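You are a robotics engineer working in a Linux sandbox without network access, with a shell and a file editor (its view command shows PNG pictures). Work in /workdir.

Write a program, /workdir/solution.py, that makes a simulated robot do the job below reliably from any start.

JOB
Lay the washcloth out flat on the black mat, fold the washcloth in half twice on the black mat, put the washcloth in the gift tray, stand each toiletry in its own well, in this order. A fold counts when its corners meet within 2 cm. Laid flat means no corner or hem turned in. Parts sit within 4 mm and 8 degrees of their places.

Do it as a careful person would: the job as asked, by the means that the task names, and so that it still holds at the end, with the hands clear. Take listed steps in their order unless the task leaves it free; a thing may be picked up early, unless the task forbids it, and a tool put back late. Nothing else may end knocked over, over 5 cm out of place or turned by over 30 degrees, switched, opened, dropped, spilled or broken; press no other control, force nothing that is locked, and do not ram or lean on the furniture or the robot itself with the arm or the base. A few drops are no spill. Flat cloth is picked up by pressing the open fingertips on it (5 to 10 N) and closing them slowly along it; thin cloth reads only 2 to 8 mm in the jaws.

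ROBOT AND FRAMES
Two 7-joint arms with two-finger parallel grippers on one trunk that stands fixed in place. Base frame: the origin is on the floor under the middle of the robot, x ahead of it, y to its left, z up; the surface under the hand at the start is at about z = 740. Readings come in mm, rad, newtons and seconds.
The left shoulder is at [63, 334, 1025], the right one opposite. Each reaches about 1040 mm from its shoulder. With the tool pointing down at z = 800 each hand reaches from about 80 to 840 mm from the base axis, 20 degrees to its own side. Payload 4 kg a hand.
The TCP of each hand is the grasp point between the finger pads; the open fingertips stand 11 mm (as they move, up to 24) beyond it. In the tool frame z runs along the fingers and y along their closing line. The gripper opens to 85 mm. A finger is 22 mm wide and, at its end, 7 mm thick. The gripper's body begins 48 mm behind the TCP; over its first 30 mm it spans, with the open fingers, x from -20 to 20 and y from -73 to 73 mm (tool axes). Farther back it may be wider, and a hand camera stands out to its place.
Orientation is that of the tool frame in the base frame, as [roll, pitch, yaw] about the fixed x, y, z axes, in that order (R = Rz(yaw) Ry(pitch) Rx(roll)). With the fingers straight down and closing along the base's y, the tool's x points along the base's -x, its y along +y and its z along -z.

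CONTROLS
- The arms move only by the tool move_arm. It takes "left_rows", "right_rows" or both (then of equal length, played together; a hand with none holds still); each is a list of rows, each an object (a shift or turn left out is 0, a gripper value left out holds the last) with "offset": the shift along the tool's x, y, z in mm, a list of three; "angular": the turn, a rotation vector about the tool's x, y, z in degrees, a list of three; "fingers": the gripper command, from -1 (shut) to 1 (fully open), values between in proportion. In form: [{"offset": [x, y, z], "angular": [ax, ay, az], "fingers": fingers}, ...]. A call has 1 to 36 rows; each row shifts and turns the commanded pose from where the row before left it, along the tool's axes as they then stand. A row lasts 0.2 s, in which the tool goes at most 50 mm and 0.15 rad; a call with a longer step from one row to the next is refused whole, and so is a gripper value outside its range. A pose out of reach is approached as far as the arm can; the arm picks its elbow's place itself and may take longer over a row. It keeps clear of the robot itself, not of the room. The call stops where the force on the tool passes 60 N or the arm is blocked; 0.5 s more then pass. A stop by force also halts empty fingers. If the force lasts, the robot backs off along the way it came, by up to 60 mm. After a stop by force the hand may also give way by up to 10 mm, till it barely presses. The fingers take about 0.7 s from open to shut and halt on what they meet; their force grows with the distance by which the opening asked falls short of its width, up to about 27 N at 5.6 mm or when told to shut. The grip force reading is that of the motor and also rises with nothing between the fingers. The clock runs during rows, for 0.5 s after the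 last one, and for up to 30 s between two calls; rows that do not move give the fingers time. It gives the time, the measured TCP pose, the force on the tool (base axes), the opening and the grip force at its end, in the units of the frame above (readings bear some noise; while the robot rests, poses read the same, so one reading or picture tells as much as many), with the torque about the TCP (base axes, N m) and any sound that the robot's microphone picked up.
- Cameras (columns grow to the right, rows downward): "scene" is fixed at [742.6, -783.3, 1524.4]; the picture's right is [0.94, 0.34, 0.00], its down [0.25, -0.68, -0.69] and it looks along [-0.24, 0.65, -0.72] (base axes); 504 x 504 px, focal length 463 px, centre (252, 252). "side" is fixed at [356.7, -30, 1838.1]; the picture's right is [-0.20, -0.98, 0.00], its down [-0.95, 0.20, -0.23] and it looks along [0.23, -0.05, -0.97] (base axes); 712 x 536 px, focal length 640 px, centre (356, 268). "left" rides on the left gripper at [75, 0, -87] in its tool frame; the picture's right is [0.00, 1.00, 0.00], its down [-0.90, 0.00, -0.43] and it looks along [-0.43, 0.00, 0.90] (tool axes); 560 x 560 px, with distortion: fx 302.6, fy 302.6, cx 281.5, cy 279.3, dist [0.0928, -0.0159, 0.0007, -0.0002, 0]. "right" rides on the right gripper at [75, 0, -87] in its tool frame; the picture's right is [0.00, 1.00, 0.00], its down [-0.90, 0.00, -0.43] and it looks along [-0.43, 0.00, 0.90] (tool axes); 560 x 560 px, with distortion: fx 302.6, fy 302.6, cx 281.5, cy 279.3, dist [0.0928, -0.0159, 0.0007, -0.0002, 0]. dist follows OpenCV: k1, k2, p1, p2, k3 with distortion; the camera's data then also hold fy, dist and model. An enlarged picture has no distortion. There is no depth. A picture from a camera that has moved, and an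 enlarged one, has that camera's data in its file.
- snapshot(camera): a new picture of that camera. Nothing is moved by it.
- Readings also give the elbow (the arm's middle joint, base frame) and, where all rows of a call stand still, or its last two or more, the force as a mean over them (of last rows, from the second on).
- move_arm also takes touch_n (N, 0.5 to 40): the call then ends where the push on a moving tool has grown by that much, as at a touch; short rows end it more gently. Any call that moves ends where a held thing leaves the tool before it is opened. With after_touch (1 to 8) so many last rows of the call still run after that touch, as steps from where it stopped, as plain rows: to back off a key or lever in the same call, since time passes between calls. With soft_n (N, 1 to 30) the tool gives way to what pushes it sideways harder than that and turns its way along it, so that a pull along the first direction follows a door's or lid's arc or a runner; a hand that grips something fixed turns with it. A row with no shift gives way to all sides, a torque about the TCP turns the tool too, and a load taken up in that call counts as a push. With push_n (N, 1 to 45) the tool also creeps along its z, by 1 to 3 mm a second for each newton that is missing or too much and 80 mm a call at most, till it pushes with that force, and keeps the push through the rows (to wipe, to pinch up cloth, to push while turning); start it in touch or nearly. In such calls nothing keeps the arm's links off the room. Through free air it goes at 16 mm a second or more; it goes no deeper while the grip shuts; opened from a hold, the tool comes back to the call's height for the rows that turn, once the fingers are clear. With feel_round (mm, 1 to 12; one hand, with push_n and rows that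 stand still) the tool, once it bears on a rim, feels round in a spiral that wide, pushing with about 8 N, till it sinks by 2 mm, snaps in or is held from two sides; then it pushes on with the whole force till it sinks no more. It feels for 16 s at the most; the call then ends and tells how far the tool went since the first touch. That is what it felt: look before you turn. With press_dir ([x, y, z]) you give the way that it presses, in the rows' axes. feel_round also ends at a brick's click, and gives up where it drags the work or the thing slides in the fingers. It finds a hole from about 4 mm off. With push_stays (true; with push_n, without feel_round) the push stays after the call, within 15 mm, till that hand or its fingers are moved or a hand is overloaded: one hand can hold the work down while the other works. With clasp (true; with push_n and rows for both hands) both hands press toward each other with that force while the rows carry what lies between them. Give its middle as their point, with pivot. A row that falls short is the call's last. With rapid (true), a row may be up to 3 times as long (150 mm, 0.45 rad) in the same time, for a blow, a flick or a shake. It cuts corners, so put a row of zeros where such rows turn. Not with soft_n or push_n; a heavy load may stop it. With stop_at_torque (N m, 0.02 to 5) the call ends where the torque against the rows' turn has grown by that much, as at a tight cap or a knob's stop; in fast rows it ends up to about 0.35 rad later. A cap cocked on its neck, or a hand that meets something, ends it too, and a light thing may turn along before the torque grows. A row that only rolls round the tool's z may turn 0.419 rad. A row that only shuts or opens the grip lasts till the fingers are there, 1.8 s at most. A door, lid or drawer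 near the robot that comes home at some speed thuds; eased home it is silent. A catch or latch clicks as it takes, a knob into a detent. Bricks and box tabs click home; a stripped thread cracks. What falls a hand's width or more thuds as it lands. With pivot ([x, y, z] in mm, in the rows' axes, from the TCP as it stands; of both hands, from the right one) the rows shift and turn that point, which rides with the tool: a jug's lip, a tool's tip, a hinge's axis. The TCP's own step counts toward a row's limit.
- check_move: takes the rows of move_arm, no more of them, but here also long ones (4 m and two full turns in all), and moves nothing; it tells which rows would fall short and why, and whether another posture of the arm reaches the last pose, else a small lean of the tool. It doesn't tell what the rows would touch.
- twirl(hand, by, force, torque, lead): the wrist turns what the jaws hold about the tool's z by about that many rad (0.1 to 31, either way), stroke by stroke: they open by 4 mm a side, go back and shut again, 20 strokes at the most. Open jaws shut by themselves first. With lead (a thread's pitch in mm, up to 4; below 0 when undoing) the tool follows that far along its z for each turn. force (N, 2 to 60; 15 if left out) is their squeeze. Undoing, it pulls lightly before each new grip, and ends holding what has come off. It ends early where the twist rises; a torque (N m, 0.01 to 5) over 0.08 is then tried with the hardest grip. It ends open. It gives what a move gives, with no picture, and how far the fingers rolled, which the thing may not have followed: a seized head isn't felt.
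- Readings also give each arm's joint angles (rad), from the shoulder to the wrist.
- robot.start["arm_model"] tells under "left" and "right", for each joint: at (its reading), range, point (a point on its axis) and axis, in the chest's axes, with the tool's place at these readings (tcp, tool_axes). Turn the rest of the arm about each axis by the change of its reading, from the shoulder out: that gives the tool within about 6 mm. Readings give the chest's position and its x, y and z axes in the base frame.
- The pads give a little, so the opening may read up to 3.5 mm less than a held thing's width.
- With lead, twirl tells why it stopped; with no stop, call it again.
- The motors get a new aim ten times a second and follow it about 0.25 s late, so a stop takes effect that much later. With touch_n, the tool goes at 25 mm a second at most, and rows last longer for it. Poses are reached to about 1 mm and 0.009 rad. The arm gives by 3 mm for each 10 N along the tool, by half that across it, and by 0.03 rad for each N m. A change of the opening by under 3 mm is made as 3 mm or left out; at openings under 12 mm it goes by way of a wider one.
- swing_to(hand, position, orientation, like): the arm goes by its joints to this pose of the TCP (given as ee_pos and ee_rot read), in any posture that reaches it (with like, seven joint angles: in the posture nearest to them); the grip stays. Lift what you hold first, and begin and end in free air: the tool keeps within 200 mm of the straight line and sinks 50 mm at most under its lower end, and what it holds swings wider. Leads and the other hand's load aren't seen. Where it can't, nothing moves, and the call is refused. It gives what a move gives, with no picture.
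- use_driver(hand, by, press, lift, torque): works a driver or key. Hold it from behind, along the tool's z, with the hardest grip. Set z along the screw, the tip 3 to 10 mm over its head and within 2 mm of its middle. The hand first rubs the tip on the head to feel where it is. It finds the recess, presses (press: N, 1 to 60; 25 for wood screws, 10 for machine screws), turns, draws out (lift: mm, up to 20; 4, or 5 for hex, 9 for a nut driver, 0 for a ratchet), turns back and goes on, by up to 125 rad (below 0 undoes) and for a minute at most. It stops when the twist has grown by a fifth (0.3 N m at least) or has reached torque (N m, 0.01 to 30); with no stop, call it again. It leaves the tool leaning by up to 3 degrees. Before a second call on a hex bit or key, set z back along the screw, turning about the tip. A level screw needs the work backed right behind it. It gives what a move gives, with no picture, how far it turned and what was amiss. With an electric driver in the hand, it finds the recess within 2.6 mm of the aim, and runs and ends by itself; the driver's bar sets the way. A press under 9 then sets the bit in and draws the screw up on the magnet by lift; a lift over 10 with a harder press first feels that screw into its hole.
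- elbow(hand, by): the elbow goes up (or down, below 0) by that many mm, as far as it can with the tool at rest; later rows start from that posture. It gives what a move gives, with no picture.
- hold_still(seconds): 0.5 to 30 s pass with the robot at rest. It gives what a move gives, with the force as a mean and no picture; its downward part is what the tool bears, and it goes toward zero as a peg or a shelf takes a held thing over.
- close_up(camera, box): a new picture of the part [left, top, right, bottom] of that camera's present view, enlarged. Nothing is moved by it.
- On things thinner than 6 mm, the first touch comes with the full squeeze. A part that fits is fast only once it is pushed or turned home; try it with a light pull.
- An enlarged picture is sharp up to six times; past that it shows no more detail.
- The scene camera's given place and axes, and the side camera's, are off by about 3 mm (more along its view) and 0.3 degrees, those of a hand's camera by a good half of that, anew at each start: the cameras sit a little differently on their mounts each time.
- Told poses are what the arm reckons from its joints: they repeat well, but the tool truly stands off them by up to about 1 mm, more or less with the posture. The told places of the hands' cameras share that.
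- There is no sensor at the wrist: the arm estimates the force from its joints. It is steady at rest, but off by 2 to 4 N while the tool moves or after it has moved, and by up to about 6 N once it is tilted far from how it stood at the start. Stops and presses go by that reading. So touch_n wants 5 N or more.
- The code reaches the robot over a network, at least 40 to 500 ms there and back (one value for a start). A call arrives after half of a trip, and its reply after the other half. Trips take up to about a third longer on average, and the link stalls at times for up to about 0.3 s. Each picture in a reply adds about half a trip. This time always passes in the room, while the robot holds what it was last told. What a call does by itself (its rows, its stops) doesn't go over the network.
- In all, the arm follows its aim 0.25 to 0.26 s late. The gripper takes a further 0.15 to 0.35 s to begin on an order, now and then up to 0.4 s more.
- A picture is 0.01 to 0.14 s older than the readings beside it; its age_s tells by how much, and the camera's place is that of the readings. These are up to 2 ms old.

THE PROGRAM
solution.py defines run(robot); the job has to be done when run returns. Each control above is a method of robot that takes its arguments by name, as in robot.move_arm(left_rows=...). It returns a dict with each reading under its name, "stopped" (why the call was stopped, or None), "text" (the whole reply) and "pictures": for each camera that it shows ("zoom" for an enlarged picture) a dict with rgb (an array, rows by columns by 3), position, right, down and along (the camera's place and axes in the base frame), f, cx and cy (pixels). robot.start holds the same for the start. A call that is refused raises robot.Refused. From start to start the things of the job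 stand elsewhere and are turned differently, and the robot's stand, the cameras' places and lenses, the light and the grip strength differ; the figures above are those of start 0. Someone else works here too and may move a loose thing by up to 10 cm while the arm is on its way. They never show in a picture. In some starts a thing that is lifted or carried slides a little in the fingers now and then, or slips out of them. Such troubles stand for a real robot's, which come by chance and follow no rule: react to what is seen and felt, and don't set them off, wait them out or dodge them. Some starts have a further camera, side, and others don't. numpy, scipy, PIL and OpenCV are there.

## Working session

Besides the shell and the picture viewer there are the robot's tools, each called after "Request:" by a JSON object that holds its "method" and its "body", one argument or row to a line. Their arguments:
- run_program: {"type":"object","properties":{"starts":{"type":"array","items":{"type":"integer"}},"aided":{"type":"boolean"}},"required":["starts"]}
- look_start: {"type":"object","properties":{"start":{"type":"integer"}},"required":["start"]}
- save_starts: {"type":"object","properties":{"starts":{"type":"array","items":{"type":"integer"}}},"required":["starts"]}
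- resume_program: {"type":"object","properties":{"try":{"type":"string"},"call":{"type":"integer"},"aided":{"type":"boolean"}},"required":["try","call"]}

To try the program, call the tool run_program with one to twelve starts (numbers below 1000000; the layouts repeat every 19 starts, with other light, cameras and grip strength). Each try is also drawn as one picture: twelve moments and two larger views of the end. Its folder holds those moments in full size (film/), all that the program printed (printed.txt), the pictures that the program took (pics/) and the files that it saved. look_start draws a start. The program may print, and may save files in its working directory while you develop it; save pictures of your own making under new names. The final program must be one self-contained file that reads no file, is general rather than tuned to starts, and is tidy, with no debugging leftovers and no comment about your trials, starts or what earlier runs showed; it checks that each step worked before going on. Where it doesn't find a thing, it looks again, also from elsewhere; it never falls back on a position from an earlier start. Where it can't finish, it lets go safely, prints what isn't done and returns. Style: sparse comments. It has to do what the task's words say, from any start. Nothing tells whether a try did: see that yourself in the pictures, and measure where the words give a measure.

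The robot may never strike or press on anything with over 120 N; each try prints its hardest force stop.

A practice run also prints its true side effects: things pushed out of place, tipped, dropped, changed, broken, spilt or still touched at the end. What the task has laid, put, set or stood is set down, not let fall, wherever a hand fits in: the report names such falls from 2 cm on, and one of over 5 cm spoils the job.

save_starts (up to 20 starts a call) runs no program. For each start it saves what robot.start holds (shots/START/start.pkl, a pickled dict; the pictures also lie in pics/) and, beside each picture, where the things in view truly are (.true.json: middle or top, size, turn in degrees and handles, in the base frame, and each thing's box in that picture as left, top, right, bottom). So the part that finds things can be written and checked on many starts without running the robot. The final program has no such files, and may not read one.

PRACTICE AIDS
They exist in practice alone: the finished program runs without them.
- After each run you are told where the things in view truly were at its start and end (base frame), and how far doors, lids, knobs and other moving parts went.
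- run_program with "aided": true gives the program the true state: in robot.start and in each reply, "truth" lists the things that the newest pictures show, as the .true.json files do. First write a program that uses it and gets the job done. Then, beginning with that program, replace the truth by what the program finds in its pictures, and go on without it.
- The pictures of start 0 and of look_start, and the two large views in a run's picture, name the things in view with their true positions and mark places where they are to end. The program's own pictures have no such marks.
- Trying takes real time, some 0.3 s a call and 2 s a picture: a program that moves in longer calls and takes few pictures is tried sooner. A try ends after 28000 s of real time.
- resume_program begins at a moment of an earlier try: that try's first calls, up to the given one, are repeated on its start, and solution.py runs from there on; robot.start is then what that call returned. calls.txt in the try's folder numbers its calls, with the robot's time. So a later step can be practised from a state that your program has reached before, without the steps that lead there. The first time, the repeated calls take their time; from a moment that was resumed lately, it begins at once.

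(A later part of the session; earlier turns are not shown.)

```bash
cd /workdir; cat src/a_motion.py src/b_clothvis.py
```

```text
import copy
import functools
import itertools

import cv2
import numpy as np
from scipy import ndimage, optimize, spatial
from scipy.spatial.transform import Rotation as Rot

HANDS = ('left', 'right')
SIDE = {'left': 1.0, 'right': -1.0}
OTHER = {'left': 'right', 'right': 'left'}
UP = np.array([0.0, 0.0, 1.0])
UPPER_ARM, FOREARM, WRIST = 420.8, 314.4, 309.5
OPEN = 85.0
TABLE = 740.0


class Trouble(Exception):
    """A step did not work."""


# ---------------------------------------------------------------- geometry

def vec(*a):
    return np.array(a, float)


def at(p, z):
    return vec(p[0], p[1], z)


def norm(v):
    return float(np.linalg.norm(v))


def unit(v):
    return np.asarray(v, float) / max(norm(v), 1e-9)


def heading(v):
    return float(np.degrees(np.arctan2(v[1], v[0])))


def toward(deg):
    return vec(np.cos(np.radians(deg)), np.sin(np.radians(deg)), 0)


def wrap(deg, period=360):
    return (deg + period / 2) % period - period / 2


def turn(axis, deg):
    return Rot.from_rotvec(unit(axis) * np.radians(deg)).as_matrix()


def down(yaw):
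    """Fingers straight down, the camera on the side that `yaw` points to."""
    return turn(UP, yaw) @ np.diag([1.0, -1.0, -1.0])


def lean(R, way, deg):
    """Tips the tool so that the fingers point more along the level direction `way`."""
    return turn(np.cross(way, UP), deg) @ R


def tip_length(opening):
    """How far the fingertips stand beyond the TCP."""
    return np.sqrt(57.15 ** 2 - (opening / 2 - 6) ** 2) - 32.8


def tcp(tip, R, opening=0.0):
    return tip - tip_length(opening) * R[:, 2]


def square(centre, half, yaw=0.0):
    return np.array([centre + toward(yaw + a) * half * np.sqrt(2) for a in (45, 135, 225, 315)])


def shoulder(hand):
    return vec(60, 332 * SIDE[hand], 1025)


def zyz(M):
    return (np.arctan2(M[1, 2], M[0, 2]), np.arccos(np.clip(M[2, 2], -1, 1)), np.arctan2(M[2, 1], -M[2, 0]))


def posture(hand, p, R):
    """Joint angles with the elbow up for a tool pose, or None if it is too far."""
    span = p - WRIST * R[:, 2] - shoulder(hand)
    d = norm(span)
    if not 250 < d < UPPER_ARM + FOREARM - 3:
        return None
    azimuth = np.arctan2(span[1], span[0])
    bend = np.arccos((d * d - UPPER_ARM ** 2 - FOREARM ** 2) / (2 * UPPER_ARM * FOREARM))
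    upper = np.arccos(span[2] / d) - np.arctan2(FOREARM * np.sin(bend), UPPER_ARM + FOREARM * np.cos(bend))
    ca, sa, cf, sf = np.cos(azimuth), np.sin(azimuth), np.cos(upper + bend), np.sin(upper + bend)
    forearm = np.array([[ca * cf, -sa, ca * sf], [sa * cf, ca, sa * sf], [-sf, 0, cf]])
    a, b, c = zyz(forearm.T @ R * vec(-1, -1, 1))
    s = SIDE[hand]
    return vec(-s * azimuth, upper, 0, bend, s * a, b, s * c)


def ease(hand, p, R, roll=True):
    """Roughly the radians left to the nearest joint limit; below 0 the pose is to be avoided."""
    q = posture(hand, p, R)
    if q is None:
        return -0.5 - abs(norm(p - WRIST * R[:, 2] - shoulder(hand)) - 500) / 500
    return min(q[1] + 0.1, q[3] - 0.3, 2.45 - q[3], 1.98 - q[5], q[5] * np.cos(q[4]) - 0.3, 2.7 - abs(q[6]) * roll)


def within_reach(hand, tip, R):
    """The pose with the shut fingertips at `tip`, leaned away from R no more than the arm needs."""
    outward = at(tip - shoulder(hand), 0)
    leans = {deg: lean(R, outward, deg) for deg in range(-40, 51, 2)}
    best = max(leans, key=lambda deg: min(0.06, ease(hand, tcp(tip, leans[deg]), leans[deg], False)) - abs(deg) / 2000)
    return tcp(tip, leans[best]), leans[best]


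def gap(left, right):
    """Roughly the free space between the two arms with the hands at these poses."""
    places = [(0, 0, 0), (0, 35, -60), (0, -35, -60), (70, 0, -100), (0, 0, -130), (0, 0, -200), (0, 0, -WRIST)]
    radii = vec(15, 30, 30, 35, 48, 48, 65, 60, 60, 60)
    balls = []
    for hand, (p, R) in zip(HANDS, (left, right)):
        points = p + np.array(places) @ R.T
        elbow = (points[-1] + shoulder(hand)) / 2 + UP * 200
        balls.append(np.vstack([points, np.linspace(points[-1], elbow, 4)[1:]]))
    return (np.linalg.norm(balls[0][:, None] - balls[1], axis=2) - radii[:, None] - radii).min()


def clearance(points, pose, opening, camera=True):
    """How far each point is from the hand at this pose."""
    w, tip = opening / 2, tip_length(opening)
    boxes = np.array([[(-11, w, -48), (11, w + 8, tip)], [(-13, w, -48), (13, w + 20, tip - 18)],
                      [(-20, w, -48), (20, w + 33, tip - 36)], [(-20, 0, -78), (20, 73, -48)],
                      [(-45, 0, -300), (45, 50, -78)]] + [[(45, 0, -128), (100, 50, -72)]] * camera)
    local = (points - pose[0]) @ pose[1]
    local[..., 1] = np.abs(local[..., 1])
    local = local[..., None, :]
    return np.linalg.norm(local - np.clip(local, boxes[:, 0], boxes[:, 1]), axis=-1).min(-1)


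def between(a, b, step=35.0, spin=0.13, rows=1):
    """Poses (p, R, opening) along the straight way from pose a to pose b."""
    shift = b[0] - a[0]
    rotation = Rot.from_matrix(a[1].T @ b[1]).as_rotvec()
    n = max(rows, int(np.ceil(norm(shift) / step)), int(np.ceil(norm(rotation) / spin)))
    opening = b[2] if len(b) > 2 else None
    return [(a[0] + shift * k / n, a[1] @ Rot.from_rotvec(rotation * k / n).as_matrix(), opening)
            for k in range(1, n + 1)]


def rows_of(start, poses):
    """The rows for move_arm that lead from a pose through further ones."""
    p, R = start
    rows = []
    for q, Q, opening in poses:
        row = {'offset': (R.T @ (q - p)).tolist(), 'angular': Rot.from_matrix(R.T @ Q).as_rotvec(degrees=True).tolist()}
        if opening is not None:
            row['fingers'] = float(np.clip(2 * opening / OPEN - 1, -1, 1))
        rows.append(row)
        p, R = q, Q
    return rows


# ---------------------------------------------------------------- pictures

class View:
    """A picture with its camera."""

    def __init__(self, picture):
        self.rgb = picture['rgb']
        self.origin = np.array(picture['position'], float)
        self.axes = np.array([unit(picture[k]) for k in ('right', 'down', 'along')])
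        self.focal = vec(picture['f'], picture.get('fy', picture['f']))
        self.centre = vec(picture['cx'], picture['cy']) - 0.5
        self.dist = np.array(picture.get('dist', np.zeros(5)), float)
        self.size = vec(self.rgb.shape[1], self.rgb.shape[0])

    def adjusted(self, error):
        """The same picture with its camera shifted (mm) and turned (degrees) along its own axes."""
        view = copy.copy(self)
        view.origin = self.origin + error[:3] @ self.axes
        view.axes = Rot.from_rotvec(error[3:], degrees=True).as_matrix() @ self.axes
        return view

    def distort(self, xy):
        k1, k2, p1, p2, k3 = self.dist
        x, y = xy[..., 0], xy[..., 1]
        r = np.minimum(x * x + y * y, 2.5)
        gain = 1 + r * (k1 + r * (k2 + r * k3))
        return np.stack([x * gain + 2 * p1 * x * y + p2 * (r + 2 * x * x),
                         y * gain + 2 * p2 * x * y + p1 * (r + 2 * y * y)], -1)

    def project(self, points):
        c = (np.asarray(points, float) - self.origin) @ self.axes.T
        return self.distort(np.clip(c[..., :2] / np.maximum(c[..., 2:], 1e-3), -9, 9)) * self.focal + self.centre

    def rays(self, pixels):
        seen = (np.asarray(pixels, float) - self.centre) / self.focal
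        xy = seen.copy()
        for _ in range(10):
            xy += seen - self.distort(xy)
        return np.concatenate([xy, np.ones_like(xy[..., :1])], -1) @ self.axes

    def on_plane(self, pixels, z):
        d = self.rays(pixels)
        return self.origin + d * ((z - self.origin[2]) / np.minimum(d[..., 2:], -1e-3))

    def inside(self, pixels, margin=0):
        return np.all((pixels >= margin) & (pixels <= self.size - 1 - margin), -1)

    def sample(self, image, points):
        """Values of `image`, laid out like this picture, at a grid of places in the room."""
        uv = self.project(points).astype(np.float32)
        return cv2.remap(image, uv[..., 0], uv[..., 1], cv2.INTER_LINEAR)


# ---------------------------------------------------------------- the robot

class Rig:
    """Moves in base-frame poses and keeps the latest readings."""

    def __init__(self, robot):
        self.robot = robot
        self.state = dict(robot.start)
        pictures = robot.start.get('pictures') or {}
        self.mounts = {hand: (View(pictures[hand]), *self.pose(hand)) for hand in HANDS if hand in pictures}
        self.errors = {hand: (np.zeros(6), np.zeros(3)) for hand in HANDS}

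    def call(self, name, **arguments):
        try:
            reply = getattr(self.robot, name)(**arguments)
        except self.robot.Refused as refusal:
            raise Trouble(f'{name} was refused: {refusal}')
        self.state.update(reply)
        note(self, name, reply)  # DEV
        return reply

    def pose(self, hand):
        return (np.array(self.state[hand + '_ee_pos'], float),
                Rot.from_euler('xyz', self.state[hand + '_ee_rot']).as_matrix())

    def tip(self, hand):
        p, R = self.pose(hand)
        return p + tip_length(0) * R[:, 2]

    def width(self, hand):
        return self.state[hand + '_width']

    def force(self, hand):
        return np.array(self.state[hand + '_force'], float)

    def play(self, paths, **options):
        """Runs each hand's list of poses; False if the move was stopped or fell short."""
        n = max(len(path) for path in paths.values())
        paths = {hand: path + path[-1:] * (n - len(path)) for hand, path in paths.items()}
        for first in range(0, max(1, n - 1), 35):
            part = {hand: path[first:first + 36] for hand, path in paths.items()}
            reply = self.call('move_arm', **{h + '_rows': rows_of(self.pose(h), part[h]) for h in part}, **options)
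            log_miss(self, part)  # DEV
            if reply['stopped'] or any(norm(self.pose(h)[0] - part[h][-1][0]) > 12 for h in part):
                return False
        return True

    def move(self, goals, step=35.0, **options):
        """Takes each hand straight through its list of poses, the hands keeping time with each other."""
        last = {hand: self.pose(hand) for hand in goals}
        paths = {hand: [] for hand in goals}
        for stage in zip(*goals.values()):
            n = max(len(between(last[hand], goal, step)) for hand, goal in zip(goals, stage))
            for hand, goal in zip(goals, stage):
                paths[hand] += between(last[hand], goal, step, rows=n)
                last[hand] = goal
        return self.play(paths, **options)

    def go(self, hand, p, R=None, opening=None, step=35.0, **options):
        return self.move({hand: [(p, self.pose(hand)[1] if R is None else R, opening)]}, step, **options)

    def fingers(self, hands, opening):
        self.call('move_arm', **{hand + '_rows': [{'fingers': 2 * opening / OPEN - 1}] for hand in hands})

    def route(self, hand, p, R, opening, step=45.0):
        """A straight way that turns the wrist the way round that its last joint allows."""
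        start, S = self.pose(hand)
        axis = np.cross(S[:, 2], R[:, 2])
        tilt = unit(axis) * np.arctan2(norm(axis), S[:, 2] @ R[:, 2])
        rest = (Rot.from_rotvec(tilt).as_matrix() @ S).T @ R
        wanted = self.roll_to(hand, p, R)
        roll = wanted + wrap(np.arctan2(rest[1, 0], rest[0, 0]) - wanted, 2 * np.pi)
        n = max(1, int(np.ceil(norm(p - start) / step)), int(np.ceil(np.hypot(roll, norm(tilt)) / 0.145)))
        return [(start + (p - start) * s,
                 Rot.from_rotvec(tilt * s).as_matrix() @ S @ Rot.from_rotvec(UP * roll * s).as_matrix(), opening)
                for s in np.arange(1, n + 1) / n]

    def roll_to(self, hand, p, R):
        q = posture(hand, p, R)
        return 0.0 if q is None else SIDE[hand] * (q[6] - self.state[hand + '_joint angles'][6])

    def swing(self, hand, p, R):
        """Goes by the joints, which also brings a cramped arm back to its usual posture."""
        like = posture(hand, p, R)
        try:
            return like is not None and not self.call(
                'swing_to', hand=hand, position=p.tolist(), like=like.tolist(),
                orientation=Rot.from_matrix(R).as_euler('xyz').tolist())['stopped']
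        except Trouble:
            log('swing refused')  # DEV
            return False

    def travel(self, goals, opening=None):
        """Takes hands through free air to their poses."""
        for _ in range(2):
            if self.play({hand: self.route(hand, *goal, opening) for hand, goal in goals.items()}):
                break
            if self.state['stopped']:
                return False
        for hand, (p, R) in goals.items():
            q = self.state[hand + '_joint angles']
            cramped = q[5] < 0 or max(abs(q[0]), abs(q[2])) > 2.2 or norm(self.pose(hand)[0] - p) > 12
            if cramped and opening and min(p[2], self.pose(hand)[0][2]) > TABLE + 160:
                self.swing(hand, p, R)
        return all(norm(self.pose(hand)[0] - p) < 12 for hand, (p, R) in goals.items())

    def rise(self, hands, z):
        low = {hand: self.pose(hand) for hand in hands if self.pose(hand)[0][2] < z - 5}
        if low:
            self.move({hand: [(at(p, z), R)] for hand, (p, R) in low.items()})

    def corrected(self, hand, picture):
        on_mount, in_room = self.errors[hand]
        view = View(picture).adjusted(on_mount)
        view.origin -= in_room
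        keep(self, hand, view)  # DEV
        return view

    def snap(self, hand):
        return self.corrected(hand, self.call('snapshot', camera=hand)['pictures'][hand])

    def camera(self, hand, p, R):
        """The hand's camera as it stands at this pose of the tool."""
        if hand not in self.mounts:
            self.mounts[hand] = (self.snap(hand), *self.pose(hand))
        known, q, Q = self.mounts[hand]
        view = copy.copy(known)
        view.origin = p + R @ Q.T @ (known.origin - q)
        view.axes = known.axes @ Q @ R.T
        return view

    def zoom(self, hand, points):
        """An enlarged picture, by the hand's camera, of these points."""
        view = self.camera(hand, *self.pose(hand))
        uv = view.project(points)
        half = int(np.clip((uv.max(0) - uv.min(0)).max() / 2, 40, view.size.min() / 2))
        centre = np.clip((uv.max(0) + uv.min(0)) / 2, half, view.size - half).astype(int)
        box = [int(v) for v in (*(centre - half), *(centre + half))]
        return self.corrected(hand, self.call('close_up', camera=hand, box=box)['pictures']['zoom'])

    def unhidden(self, hand, view, points):
        """Which of the points this hand leaves in sight."""
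        rays = points - view.origin
        rays /= np.linalg.norm(rays, axis=1, keepdims=True)
        depths = norm(self.pose(hand)[0] - view.origin) * np.linspace(0.4, 1.4, 40)
        steps = view.origin + rays[:, None] * depths[:, None]
        return clearance(steps, self.pose(hand), self.width(hand), False).min(1) > 3

    def calibrate(self, hand, poses, sight):
        """Learns the camera's errors; `sight` gives the site in a view and which of its edge points show."""
        sightings, reached = [], []
        for pose in poses:
            self.travel({hand: pose}, OPEN)
            view = self.snap(hand)
            site, shown = sight(view)
            if site is None:
                return False
            sightings.append((view, site, shown))
            reached.append(self.pose(hand))
        on_mount = mount_error(sightings)
        if on_mount is None:
            return False
        offsets = np.concatenate([view.origin - p for (view, _, _), (p, _) in zip(sightings, reached)])
        in_room = np.linalg.lstsq(np.vstack([np.c_[R, np.eye(3, 2)] for _, R in reached]), offsets, rcond=None)[0][3:]
        log('INROOM', in_room)  # DEV
        self.errors[hand] = on_mount, at(in_room, 0)
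        return True

    def vantage(self, hand, target, eye, yaws=(0, 90, -90, 180)):
        """A pose from which the camera, at or near `eye`, sees the target clear of the fingers."""
        mount = self.camera(hand, np.zeros(3), np.eye(3)).origin
        home = unit(at(shoulder(hand) - eye, 0))
        choices = []
        for yaw, pull in itertools.product(yaws, (0, 40, -40, 80, -80, 120, 170, 230, 300)):
            place = eye + home * pull
            ray, wanted = down(yaw) @ unit(vec(-0.14, 0, 1)), unit(target - place)
            axis = np.cross(ray, wanted)
            R = turn(axis, np.degrees(np.arcsin(norm(axis)))) @ down(yaw)
            p = place - R @ mount
            choices.append((5 * min(0.12, ease(hand, p, R)) - abs(pull) / 800 - abs(self.roll_to(hand, p, R)) / 15, p, R))
        return max(choices, key=lambda choice: choice[0])[1:]


# ---------------------------------------------------------------- seeing the cloth

MAT = vec(360, 380)
MAT_TOP = TABLE + 2
CLOTH = 280.0
CLOTH_TOP = MAT_TOP + 3.5


def chroma(rgb):
    """Log ratios of red and of blue to green."""
    c = np.log(rgb.astype(np.float32) + 4)
    return c[..., 0] - c[..., 1], c[..., 2] - c[..., 1]


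def largest(mask):
    labels, n = ndimage.label(mask)
    return labels == 1 + np.argmax(np.bincount(labels.ravel())[1:]) if n else mask


def border(mask):
    found = cv2.findContours(mask.astype(np.uint8), cv2.RETR_EXTERNAL, cv2.CHAIN_APPROX_NONE)[0]
    return max(found, key=cv2.contourArea)[:, 0].astype(float)


def area(outline):
    return cv2.contourArea(outline[:, :2].astype(np.float32), oriented=True)


def balanced(view, blur=0.8):
    """The picture, smoothed, with the colour cast of its grey parts taken out."""
    rgb = cv2.GaussianBlur(view.rgb.astype(np.float32), (0, 0), blur)
    red, blue = chroma(rgb)
    grey = (np.abs(red) < 0.14) & (np.abs(blue) < 0.18) & (rgb.max(2) < 240) & (rgb[..., 1] > 30)
    if grey.sum() > 500:
        rgb *= np.exp(-vec(np.median(red[grey]), 0, np.median(blue[grey]))).astype(np.float32)
    return rgb


def pink_mask(view):
    rgb = balanced(view)
    red, blue = chroma(rgb)
    excess = rgb[..., 0] - rgb[..., 1]
    core = largest(ndimage.binary_opening((red > 0.18) & (blue > -0.03) & (blue < 0.75 * red) & (excess > 20)))
    if core.sum() < 150:
        return None
    pale = (rgb[..., 0] > 190) & (excess > 16) & (blue > 0.015)
    mask = (excess > 0.42 * np.median(excess[core])) & (red > 0.12) & (blue > -0.14) | pale
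    return ndimage.binary_fill_holes(ndimage.binary_propagation(core & mask, mask=mask))


def cloth_outline(view, z):
    """The cloth's outline on the plane at height z: anticlockwise, a point for each millimetre."""
    mask = pink_mask(view)
    if mask is None:
        return None
    line = view.on_plane(ndimage.gaussian_filter1d(border(mask), 1.0, axis=0, mode='wrap'), z)
    line = line if area(line) > 0 else line[::-1]
    line = np.vstack([line, line[:1]])
    run = np.r_[0, np.cumsum(np.linalg.norm(np.diff(line, axis=0), axis=1))]
    if not 200 < run[-1] < 4000:
        return None
    return np.column_stack([np.interp(np.arange(int(run[-1])), run, line[:, k]) for k in range(3)])


def middle(outline):
    m = cv2.moments(outline[:, :2].astype(np.float32))
    return vec(m['m10'] / m['m00'], m['m01'] / m['m00'], outline[0, 2])


class Corner:
    """A sharp, roughly square tip of an outline."""

    def __init__(self, outline, index):
        self.score = 0.0
        sides, anchors, self.lengths = [], [], []
        for way in (1, -1):
            run = outline[(index + way * np.arange(260)) % len(outline)]
            anchor = run[4:17].mean(0)
            side = unit(run[11:17].mean(0) - run[4:10].mean(0))
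            chords = run[8:] - run[:-8]
            bent = chords[4:] @ side < 0.8 * np.linalg.norm(chords[4:], axis=1)
            self.lengths.append(8 + (np.argmax(bent) if bent.any() else len(bent)))
            sides.append(side)
            anchors.append(anchor)
        self.sides = sides
        self.angle = np.degrees(np.arccos(np.clip(sides[0] @ sides[1], -1, 1)))
        self.inward = unit(sides[0] + sides[1])
        along = np.linalg.lstsq(np.column_stack([sides[0], -sides[1]]), anchors[1] - anchors[0], rcond=None)[0]
        self.point = anchors[0] + along[0] * sides[0]
        half = np.radians(self.angle / 2)
        self.radius = norm(self.point - outline[index]) * np.sin(half) / max(1 - np.sin(half), 0.05)


def bends(outline, span, least):
    ahead, behind = np.roll(outline, -span, 0) - outline, outline - np.roll(outline, span, 0)
    bend = np.degrees(np.arctan2(np.cross(behind, ahead)[:, 2], (ahead * behind).sum(1)))
    return np.flatnonzero((bend > least) & (bend == ndimage.maximum_filter1d(bend, 3 * span, mode='wrap')))


def sharp_corners(outline):
    found = [Corner(outline, i) for i in bends(outline, 7, 45)]
    return [c for c in found if 55 < c.angle < 112 and c.radius < 6.5]


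def meet(origins, directions):
    """The point nearest to several rays, and by how much they miss it."""
    across = [np.eye(3) - np.outer(d, d) for d in map(unit, directions)]
    point = np.linalg.solve(sum(across), sum(A @ o for A, o in zip(across, origins)))
    return point, max(norm(A @ (point - o)) for A, o in zip(across, origins))


def lying_corners(views, z):
    """Corners seen from two places, with their true heights, the most open first."""
    outlines = [cloth_outline(view, z) for view in views]
    if any(outline is None for outline in outlines):
        return []
    first, second = map(sharp_corners, outlines)
    found = []
    for a in first:
        for b in second:
            if norm(a.point - b.point) < 12 and a.inward @ b.inward > 0.9:
                origins = [view.origin for view in views]
                point, miss = meet(origins, [a.point - origins[0], b.point - origins[1]])
                if miss < 2.5:
                    best = max(a, b, key=lambda c: min(c.lengths))
                    best.height = point[2] - z
                    best.point = at(point, z)
                    best.score = (min(70, *best.lengths) + 0.1 * min(100, max(best.lengths))
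                                  - 4 * max(0, abs(best.height) - 4) - 1.5 * max(0, abs(a.angle + b.angle - 180) / 2 - 8)
                                  - 6 * max(0, (a.radius + b.radius) / 2 - 3.5))
                    found.append(best)
    return sorted(found, key=lambda c: -c.score)


def box_round(points):
    """The centre, the two sides and the turn (within 45 degrees) of the smallest rectangle round the points."""
    centre, sides, yaw = cv2.minAreaRect(points[:, :2].astype(np.float32))
    if abs(wrap(yaw, 180)) > 45:
        sides = sides[::-1]
    return vec(*centre, points[0, 2]), vec(*sides), wrap(yaw, 90)


def mat_box(view):
    """The rectangle round the dark patch that the cloth lies on."""
    rgb = balanced(view, 1.2)
    red, blue = chroma(rgb)
    clear = np.broadcast_to(np.arange(len(rgb))[:, None] < view.centre[1] + 0.12 * view.focal[1], red.shape)
    grey = (np.abs(red) < 0.2) & (np.abs(blue) < 0.22) & clear
    level = cv2.threshold(np.uint8(16 * np.sqrt(rgb[..., 1][grey])), 0, 255, cv2.THRESH_OTSU)[0]
    dark = grey & (16 * np.sqrt(rgb[..., 1]) < level)
    cloth = pink_mask(view)
    if cloth is not None:
        dark |= ndimage.binary_dilation(cloth, iterations=3) & clear
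    patch = largest(ndimage.binary_opening(ndimage.binary_fill_holes(dark), iterations=4))
    patch &= grey
    if patch.sum() < 2000:
        return None
    return box_round(view.on_plane(cv2.convexHull(np.argwhere(patch)[:, ::-1].astype(np.int32))[:, 0], MAT_TOP))


def flat_corners(outline):
    """The four corners, from the far left one anticlockwise, if the outline is that of the cloth lying flat."""
    centre, sides, yaw = box_round(outline)
    if np.abs(sides - CLOTH).max() > 18:
        return None
    tips = [int(np.argmax(outline @ toward(yaw + a))) for a in (45, 135, 225, 315)]
    points = outline[tips]
    spans = np.linalg.norm(points - np.roll(points, 1, 0), axis=1)
    diagonals = np.linalg.norm(points[:2] - points[2:], axis=1) / np.sqrt(2)
    log('FLAT', area(outline) / CLOTH ** 2, spans, diagonals)  # DEV
    if area(outline) < 0.92 * CLOTH ** 2 or spans.min() < CLOTH - 32 or diagonals.min() < CLOTH - 19:
        return None
    corners = [Corner(outline, tip) for tip in tips]
    for corner, point in zip(corners, points):
        corner.inward = unit(centre - point)
        corner.point = point
    return corners


def outer_corner(outline, way):
    """The corner, toward `way`, of a square that just takes in the tips of all layers there."""
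    axes = np.array([toward(way - 45), toward(way + 45)])
    tip = outline[np.argmax(outline @ toward(way))]
    near = outline[np.linalg.norm(outline - tip, axis=1) < 35]
    return tip + ((near - tip) @ axes.T).max(0) @ axes


def top_corner(view, outer, way):
    """The top layer's corner: the innermost place near `outer` from which two edges run off squarely."""
    half = 150
    steps = np.arange(-half, half + 1) / 2
    grid = outer - toward(way) * 40 + steps[:, None, None] * toward(way - 45) + steps[:, None] * toward(way + 45)
    light = np.log(view.sample(view.rgb.astype(np.float32).mean(2), grid) + 10)
    light = np.clip(light - np.median(light[half - 40:half, half - 40:half]), -0.4, 0.4)

    def edges(image):
        slope = ndimage.gaussian_filter(image, (1.5, 3), (1, 0)) - ndimage.gaussian_filter(image, (6, 3), (1, 0))
        return slope / (1.5 * np.median(np.abs(slope[half - 70:half, half - 70:half])) + 1e-5)

    def rays(image, slant):
        M = cv2.getRotationMatrix2D((half, half), slant, 1)
        turned = cv2.warpAffine(image, M, image.shape, borderMode=cv2.BORDER_REPLICATE)
        run = ndimage.uniform_filter1d(np.clip(edges(turned), -5, 5), 49, 1, origin=24)
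        return cv2.warpAffine(np.abs(run), M, image.shape, flags=cv2.INTER_LINEAR | cv2.WARP_INVERSE_MAP)

    def crest(image, i, j):
        profile = np.abs(edges(image)[i - 1:i + 24, j - 20:j - 8].mean(1))
        peaks = (profile == ndimage.maximum_filter1d(profile, 9)) & (profile > 3)
        return i - 1 + np.argmax(peaks) if peaks.any() else i + 4

    first, second = (np.max([rays(image, slant) for slant in range(-24, 25, 3)], 0) for image in (light, light.T))
    found = half - 30 + np.argwhere(np.minimum(first, second.T)[half - 30:half + 75, half - 30:half + 75] > 3.1)
    if not len(found):
        return None
    i, j = found[np.argmin(found.sum(1))]
    return grid[crest(light, i, j), crest(light.T, j, i)]


def looks_folded(outline):
    sides = box_round(outline)[1]
    return sides.min() < 0.65 * CLOTH and area(outline) > 0.83 * sides.prod()


def well_inside(outline, way, depth=32):
    """The point that lies farthest toward `way` among those well within the outline."""
    contour = outline[::3, :2].astype(np.float32)
    grid = np.array(list(itertools.product(*(np.arange(low, high, 6.0) for low, high in zip(contour.min(0), contour.max(0))))))
    depths = np.array([cv2.pointPolygonTest(contour, tuple(map(float, point)), True) for point in grid])
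    deep = grid[depths >= min(depth, depths.max())]
    return at(deep[np.argmax(deep @ toward(way)[:2])], CLOTH_TOP)


def blunt_corners(outline, known):
    """The outline's other tips: folds, and corners that are crumpled or lie on each other."""
    found = []
    for index in bends(outline, 22, 40):
        tip = Corner(outline, index)
        tip.point = outline[index]
        tip.inward = unit(outline[index - 60] + outline[(index + 60) % len(outline)] - 2 * tip.point)
        if all(norm(tip.point - corner.point) > 25 for corner in known):
            found.append(tip)
    return found


def side_pairs(outline, corners):
    """Pairs of corners that a straight side joins, with a merit: over 100 where it is a whole edge."""
    place = {c: np.argmin(np.linalg.norm(outline - c.point, axis=1)) for c in corners}
    pairs = []
    for a, b in itertools.permutations(corners, 2):
        run, chord = (place[b] - place[a]) % len(outline), b.point - a.point
        if (CLOTH - 50 < run < CLOTH + 40 and 185 < norm(chord) < CLOTH + 10 and min(a.score, b.score) > 42
                and min(a.sides[0] @ unit(chord), -b.sides[1] @ unit(chord)) > 0.5):
            pairs.append((100 + min(a.score, b.score) + 0.2 * norm(chord) - 0.3 * abs(run - CLOTH), a, b))
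        elif 175 < norm(chord) < CLOTH + 30 and run < 1.12 * norm(chord):
            pairs.append((0.5 * (a.score + b.score) - 0.2 * abs(run - CLOTH + 10), a, b))
    return sorted(pairs, key=lambda pair: -pair[0])
```

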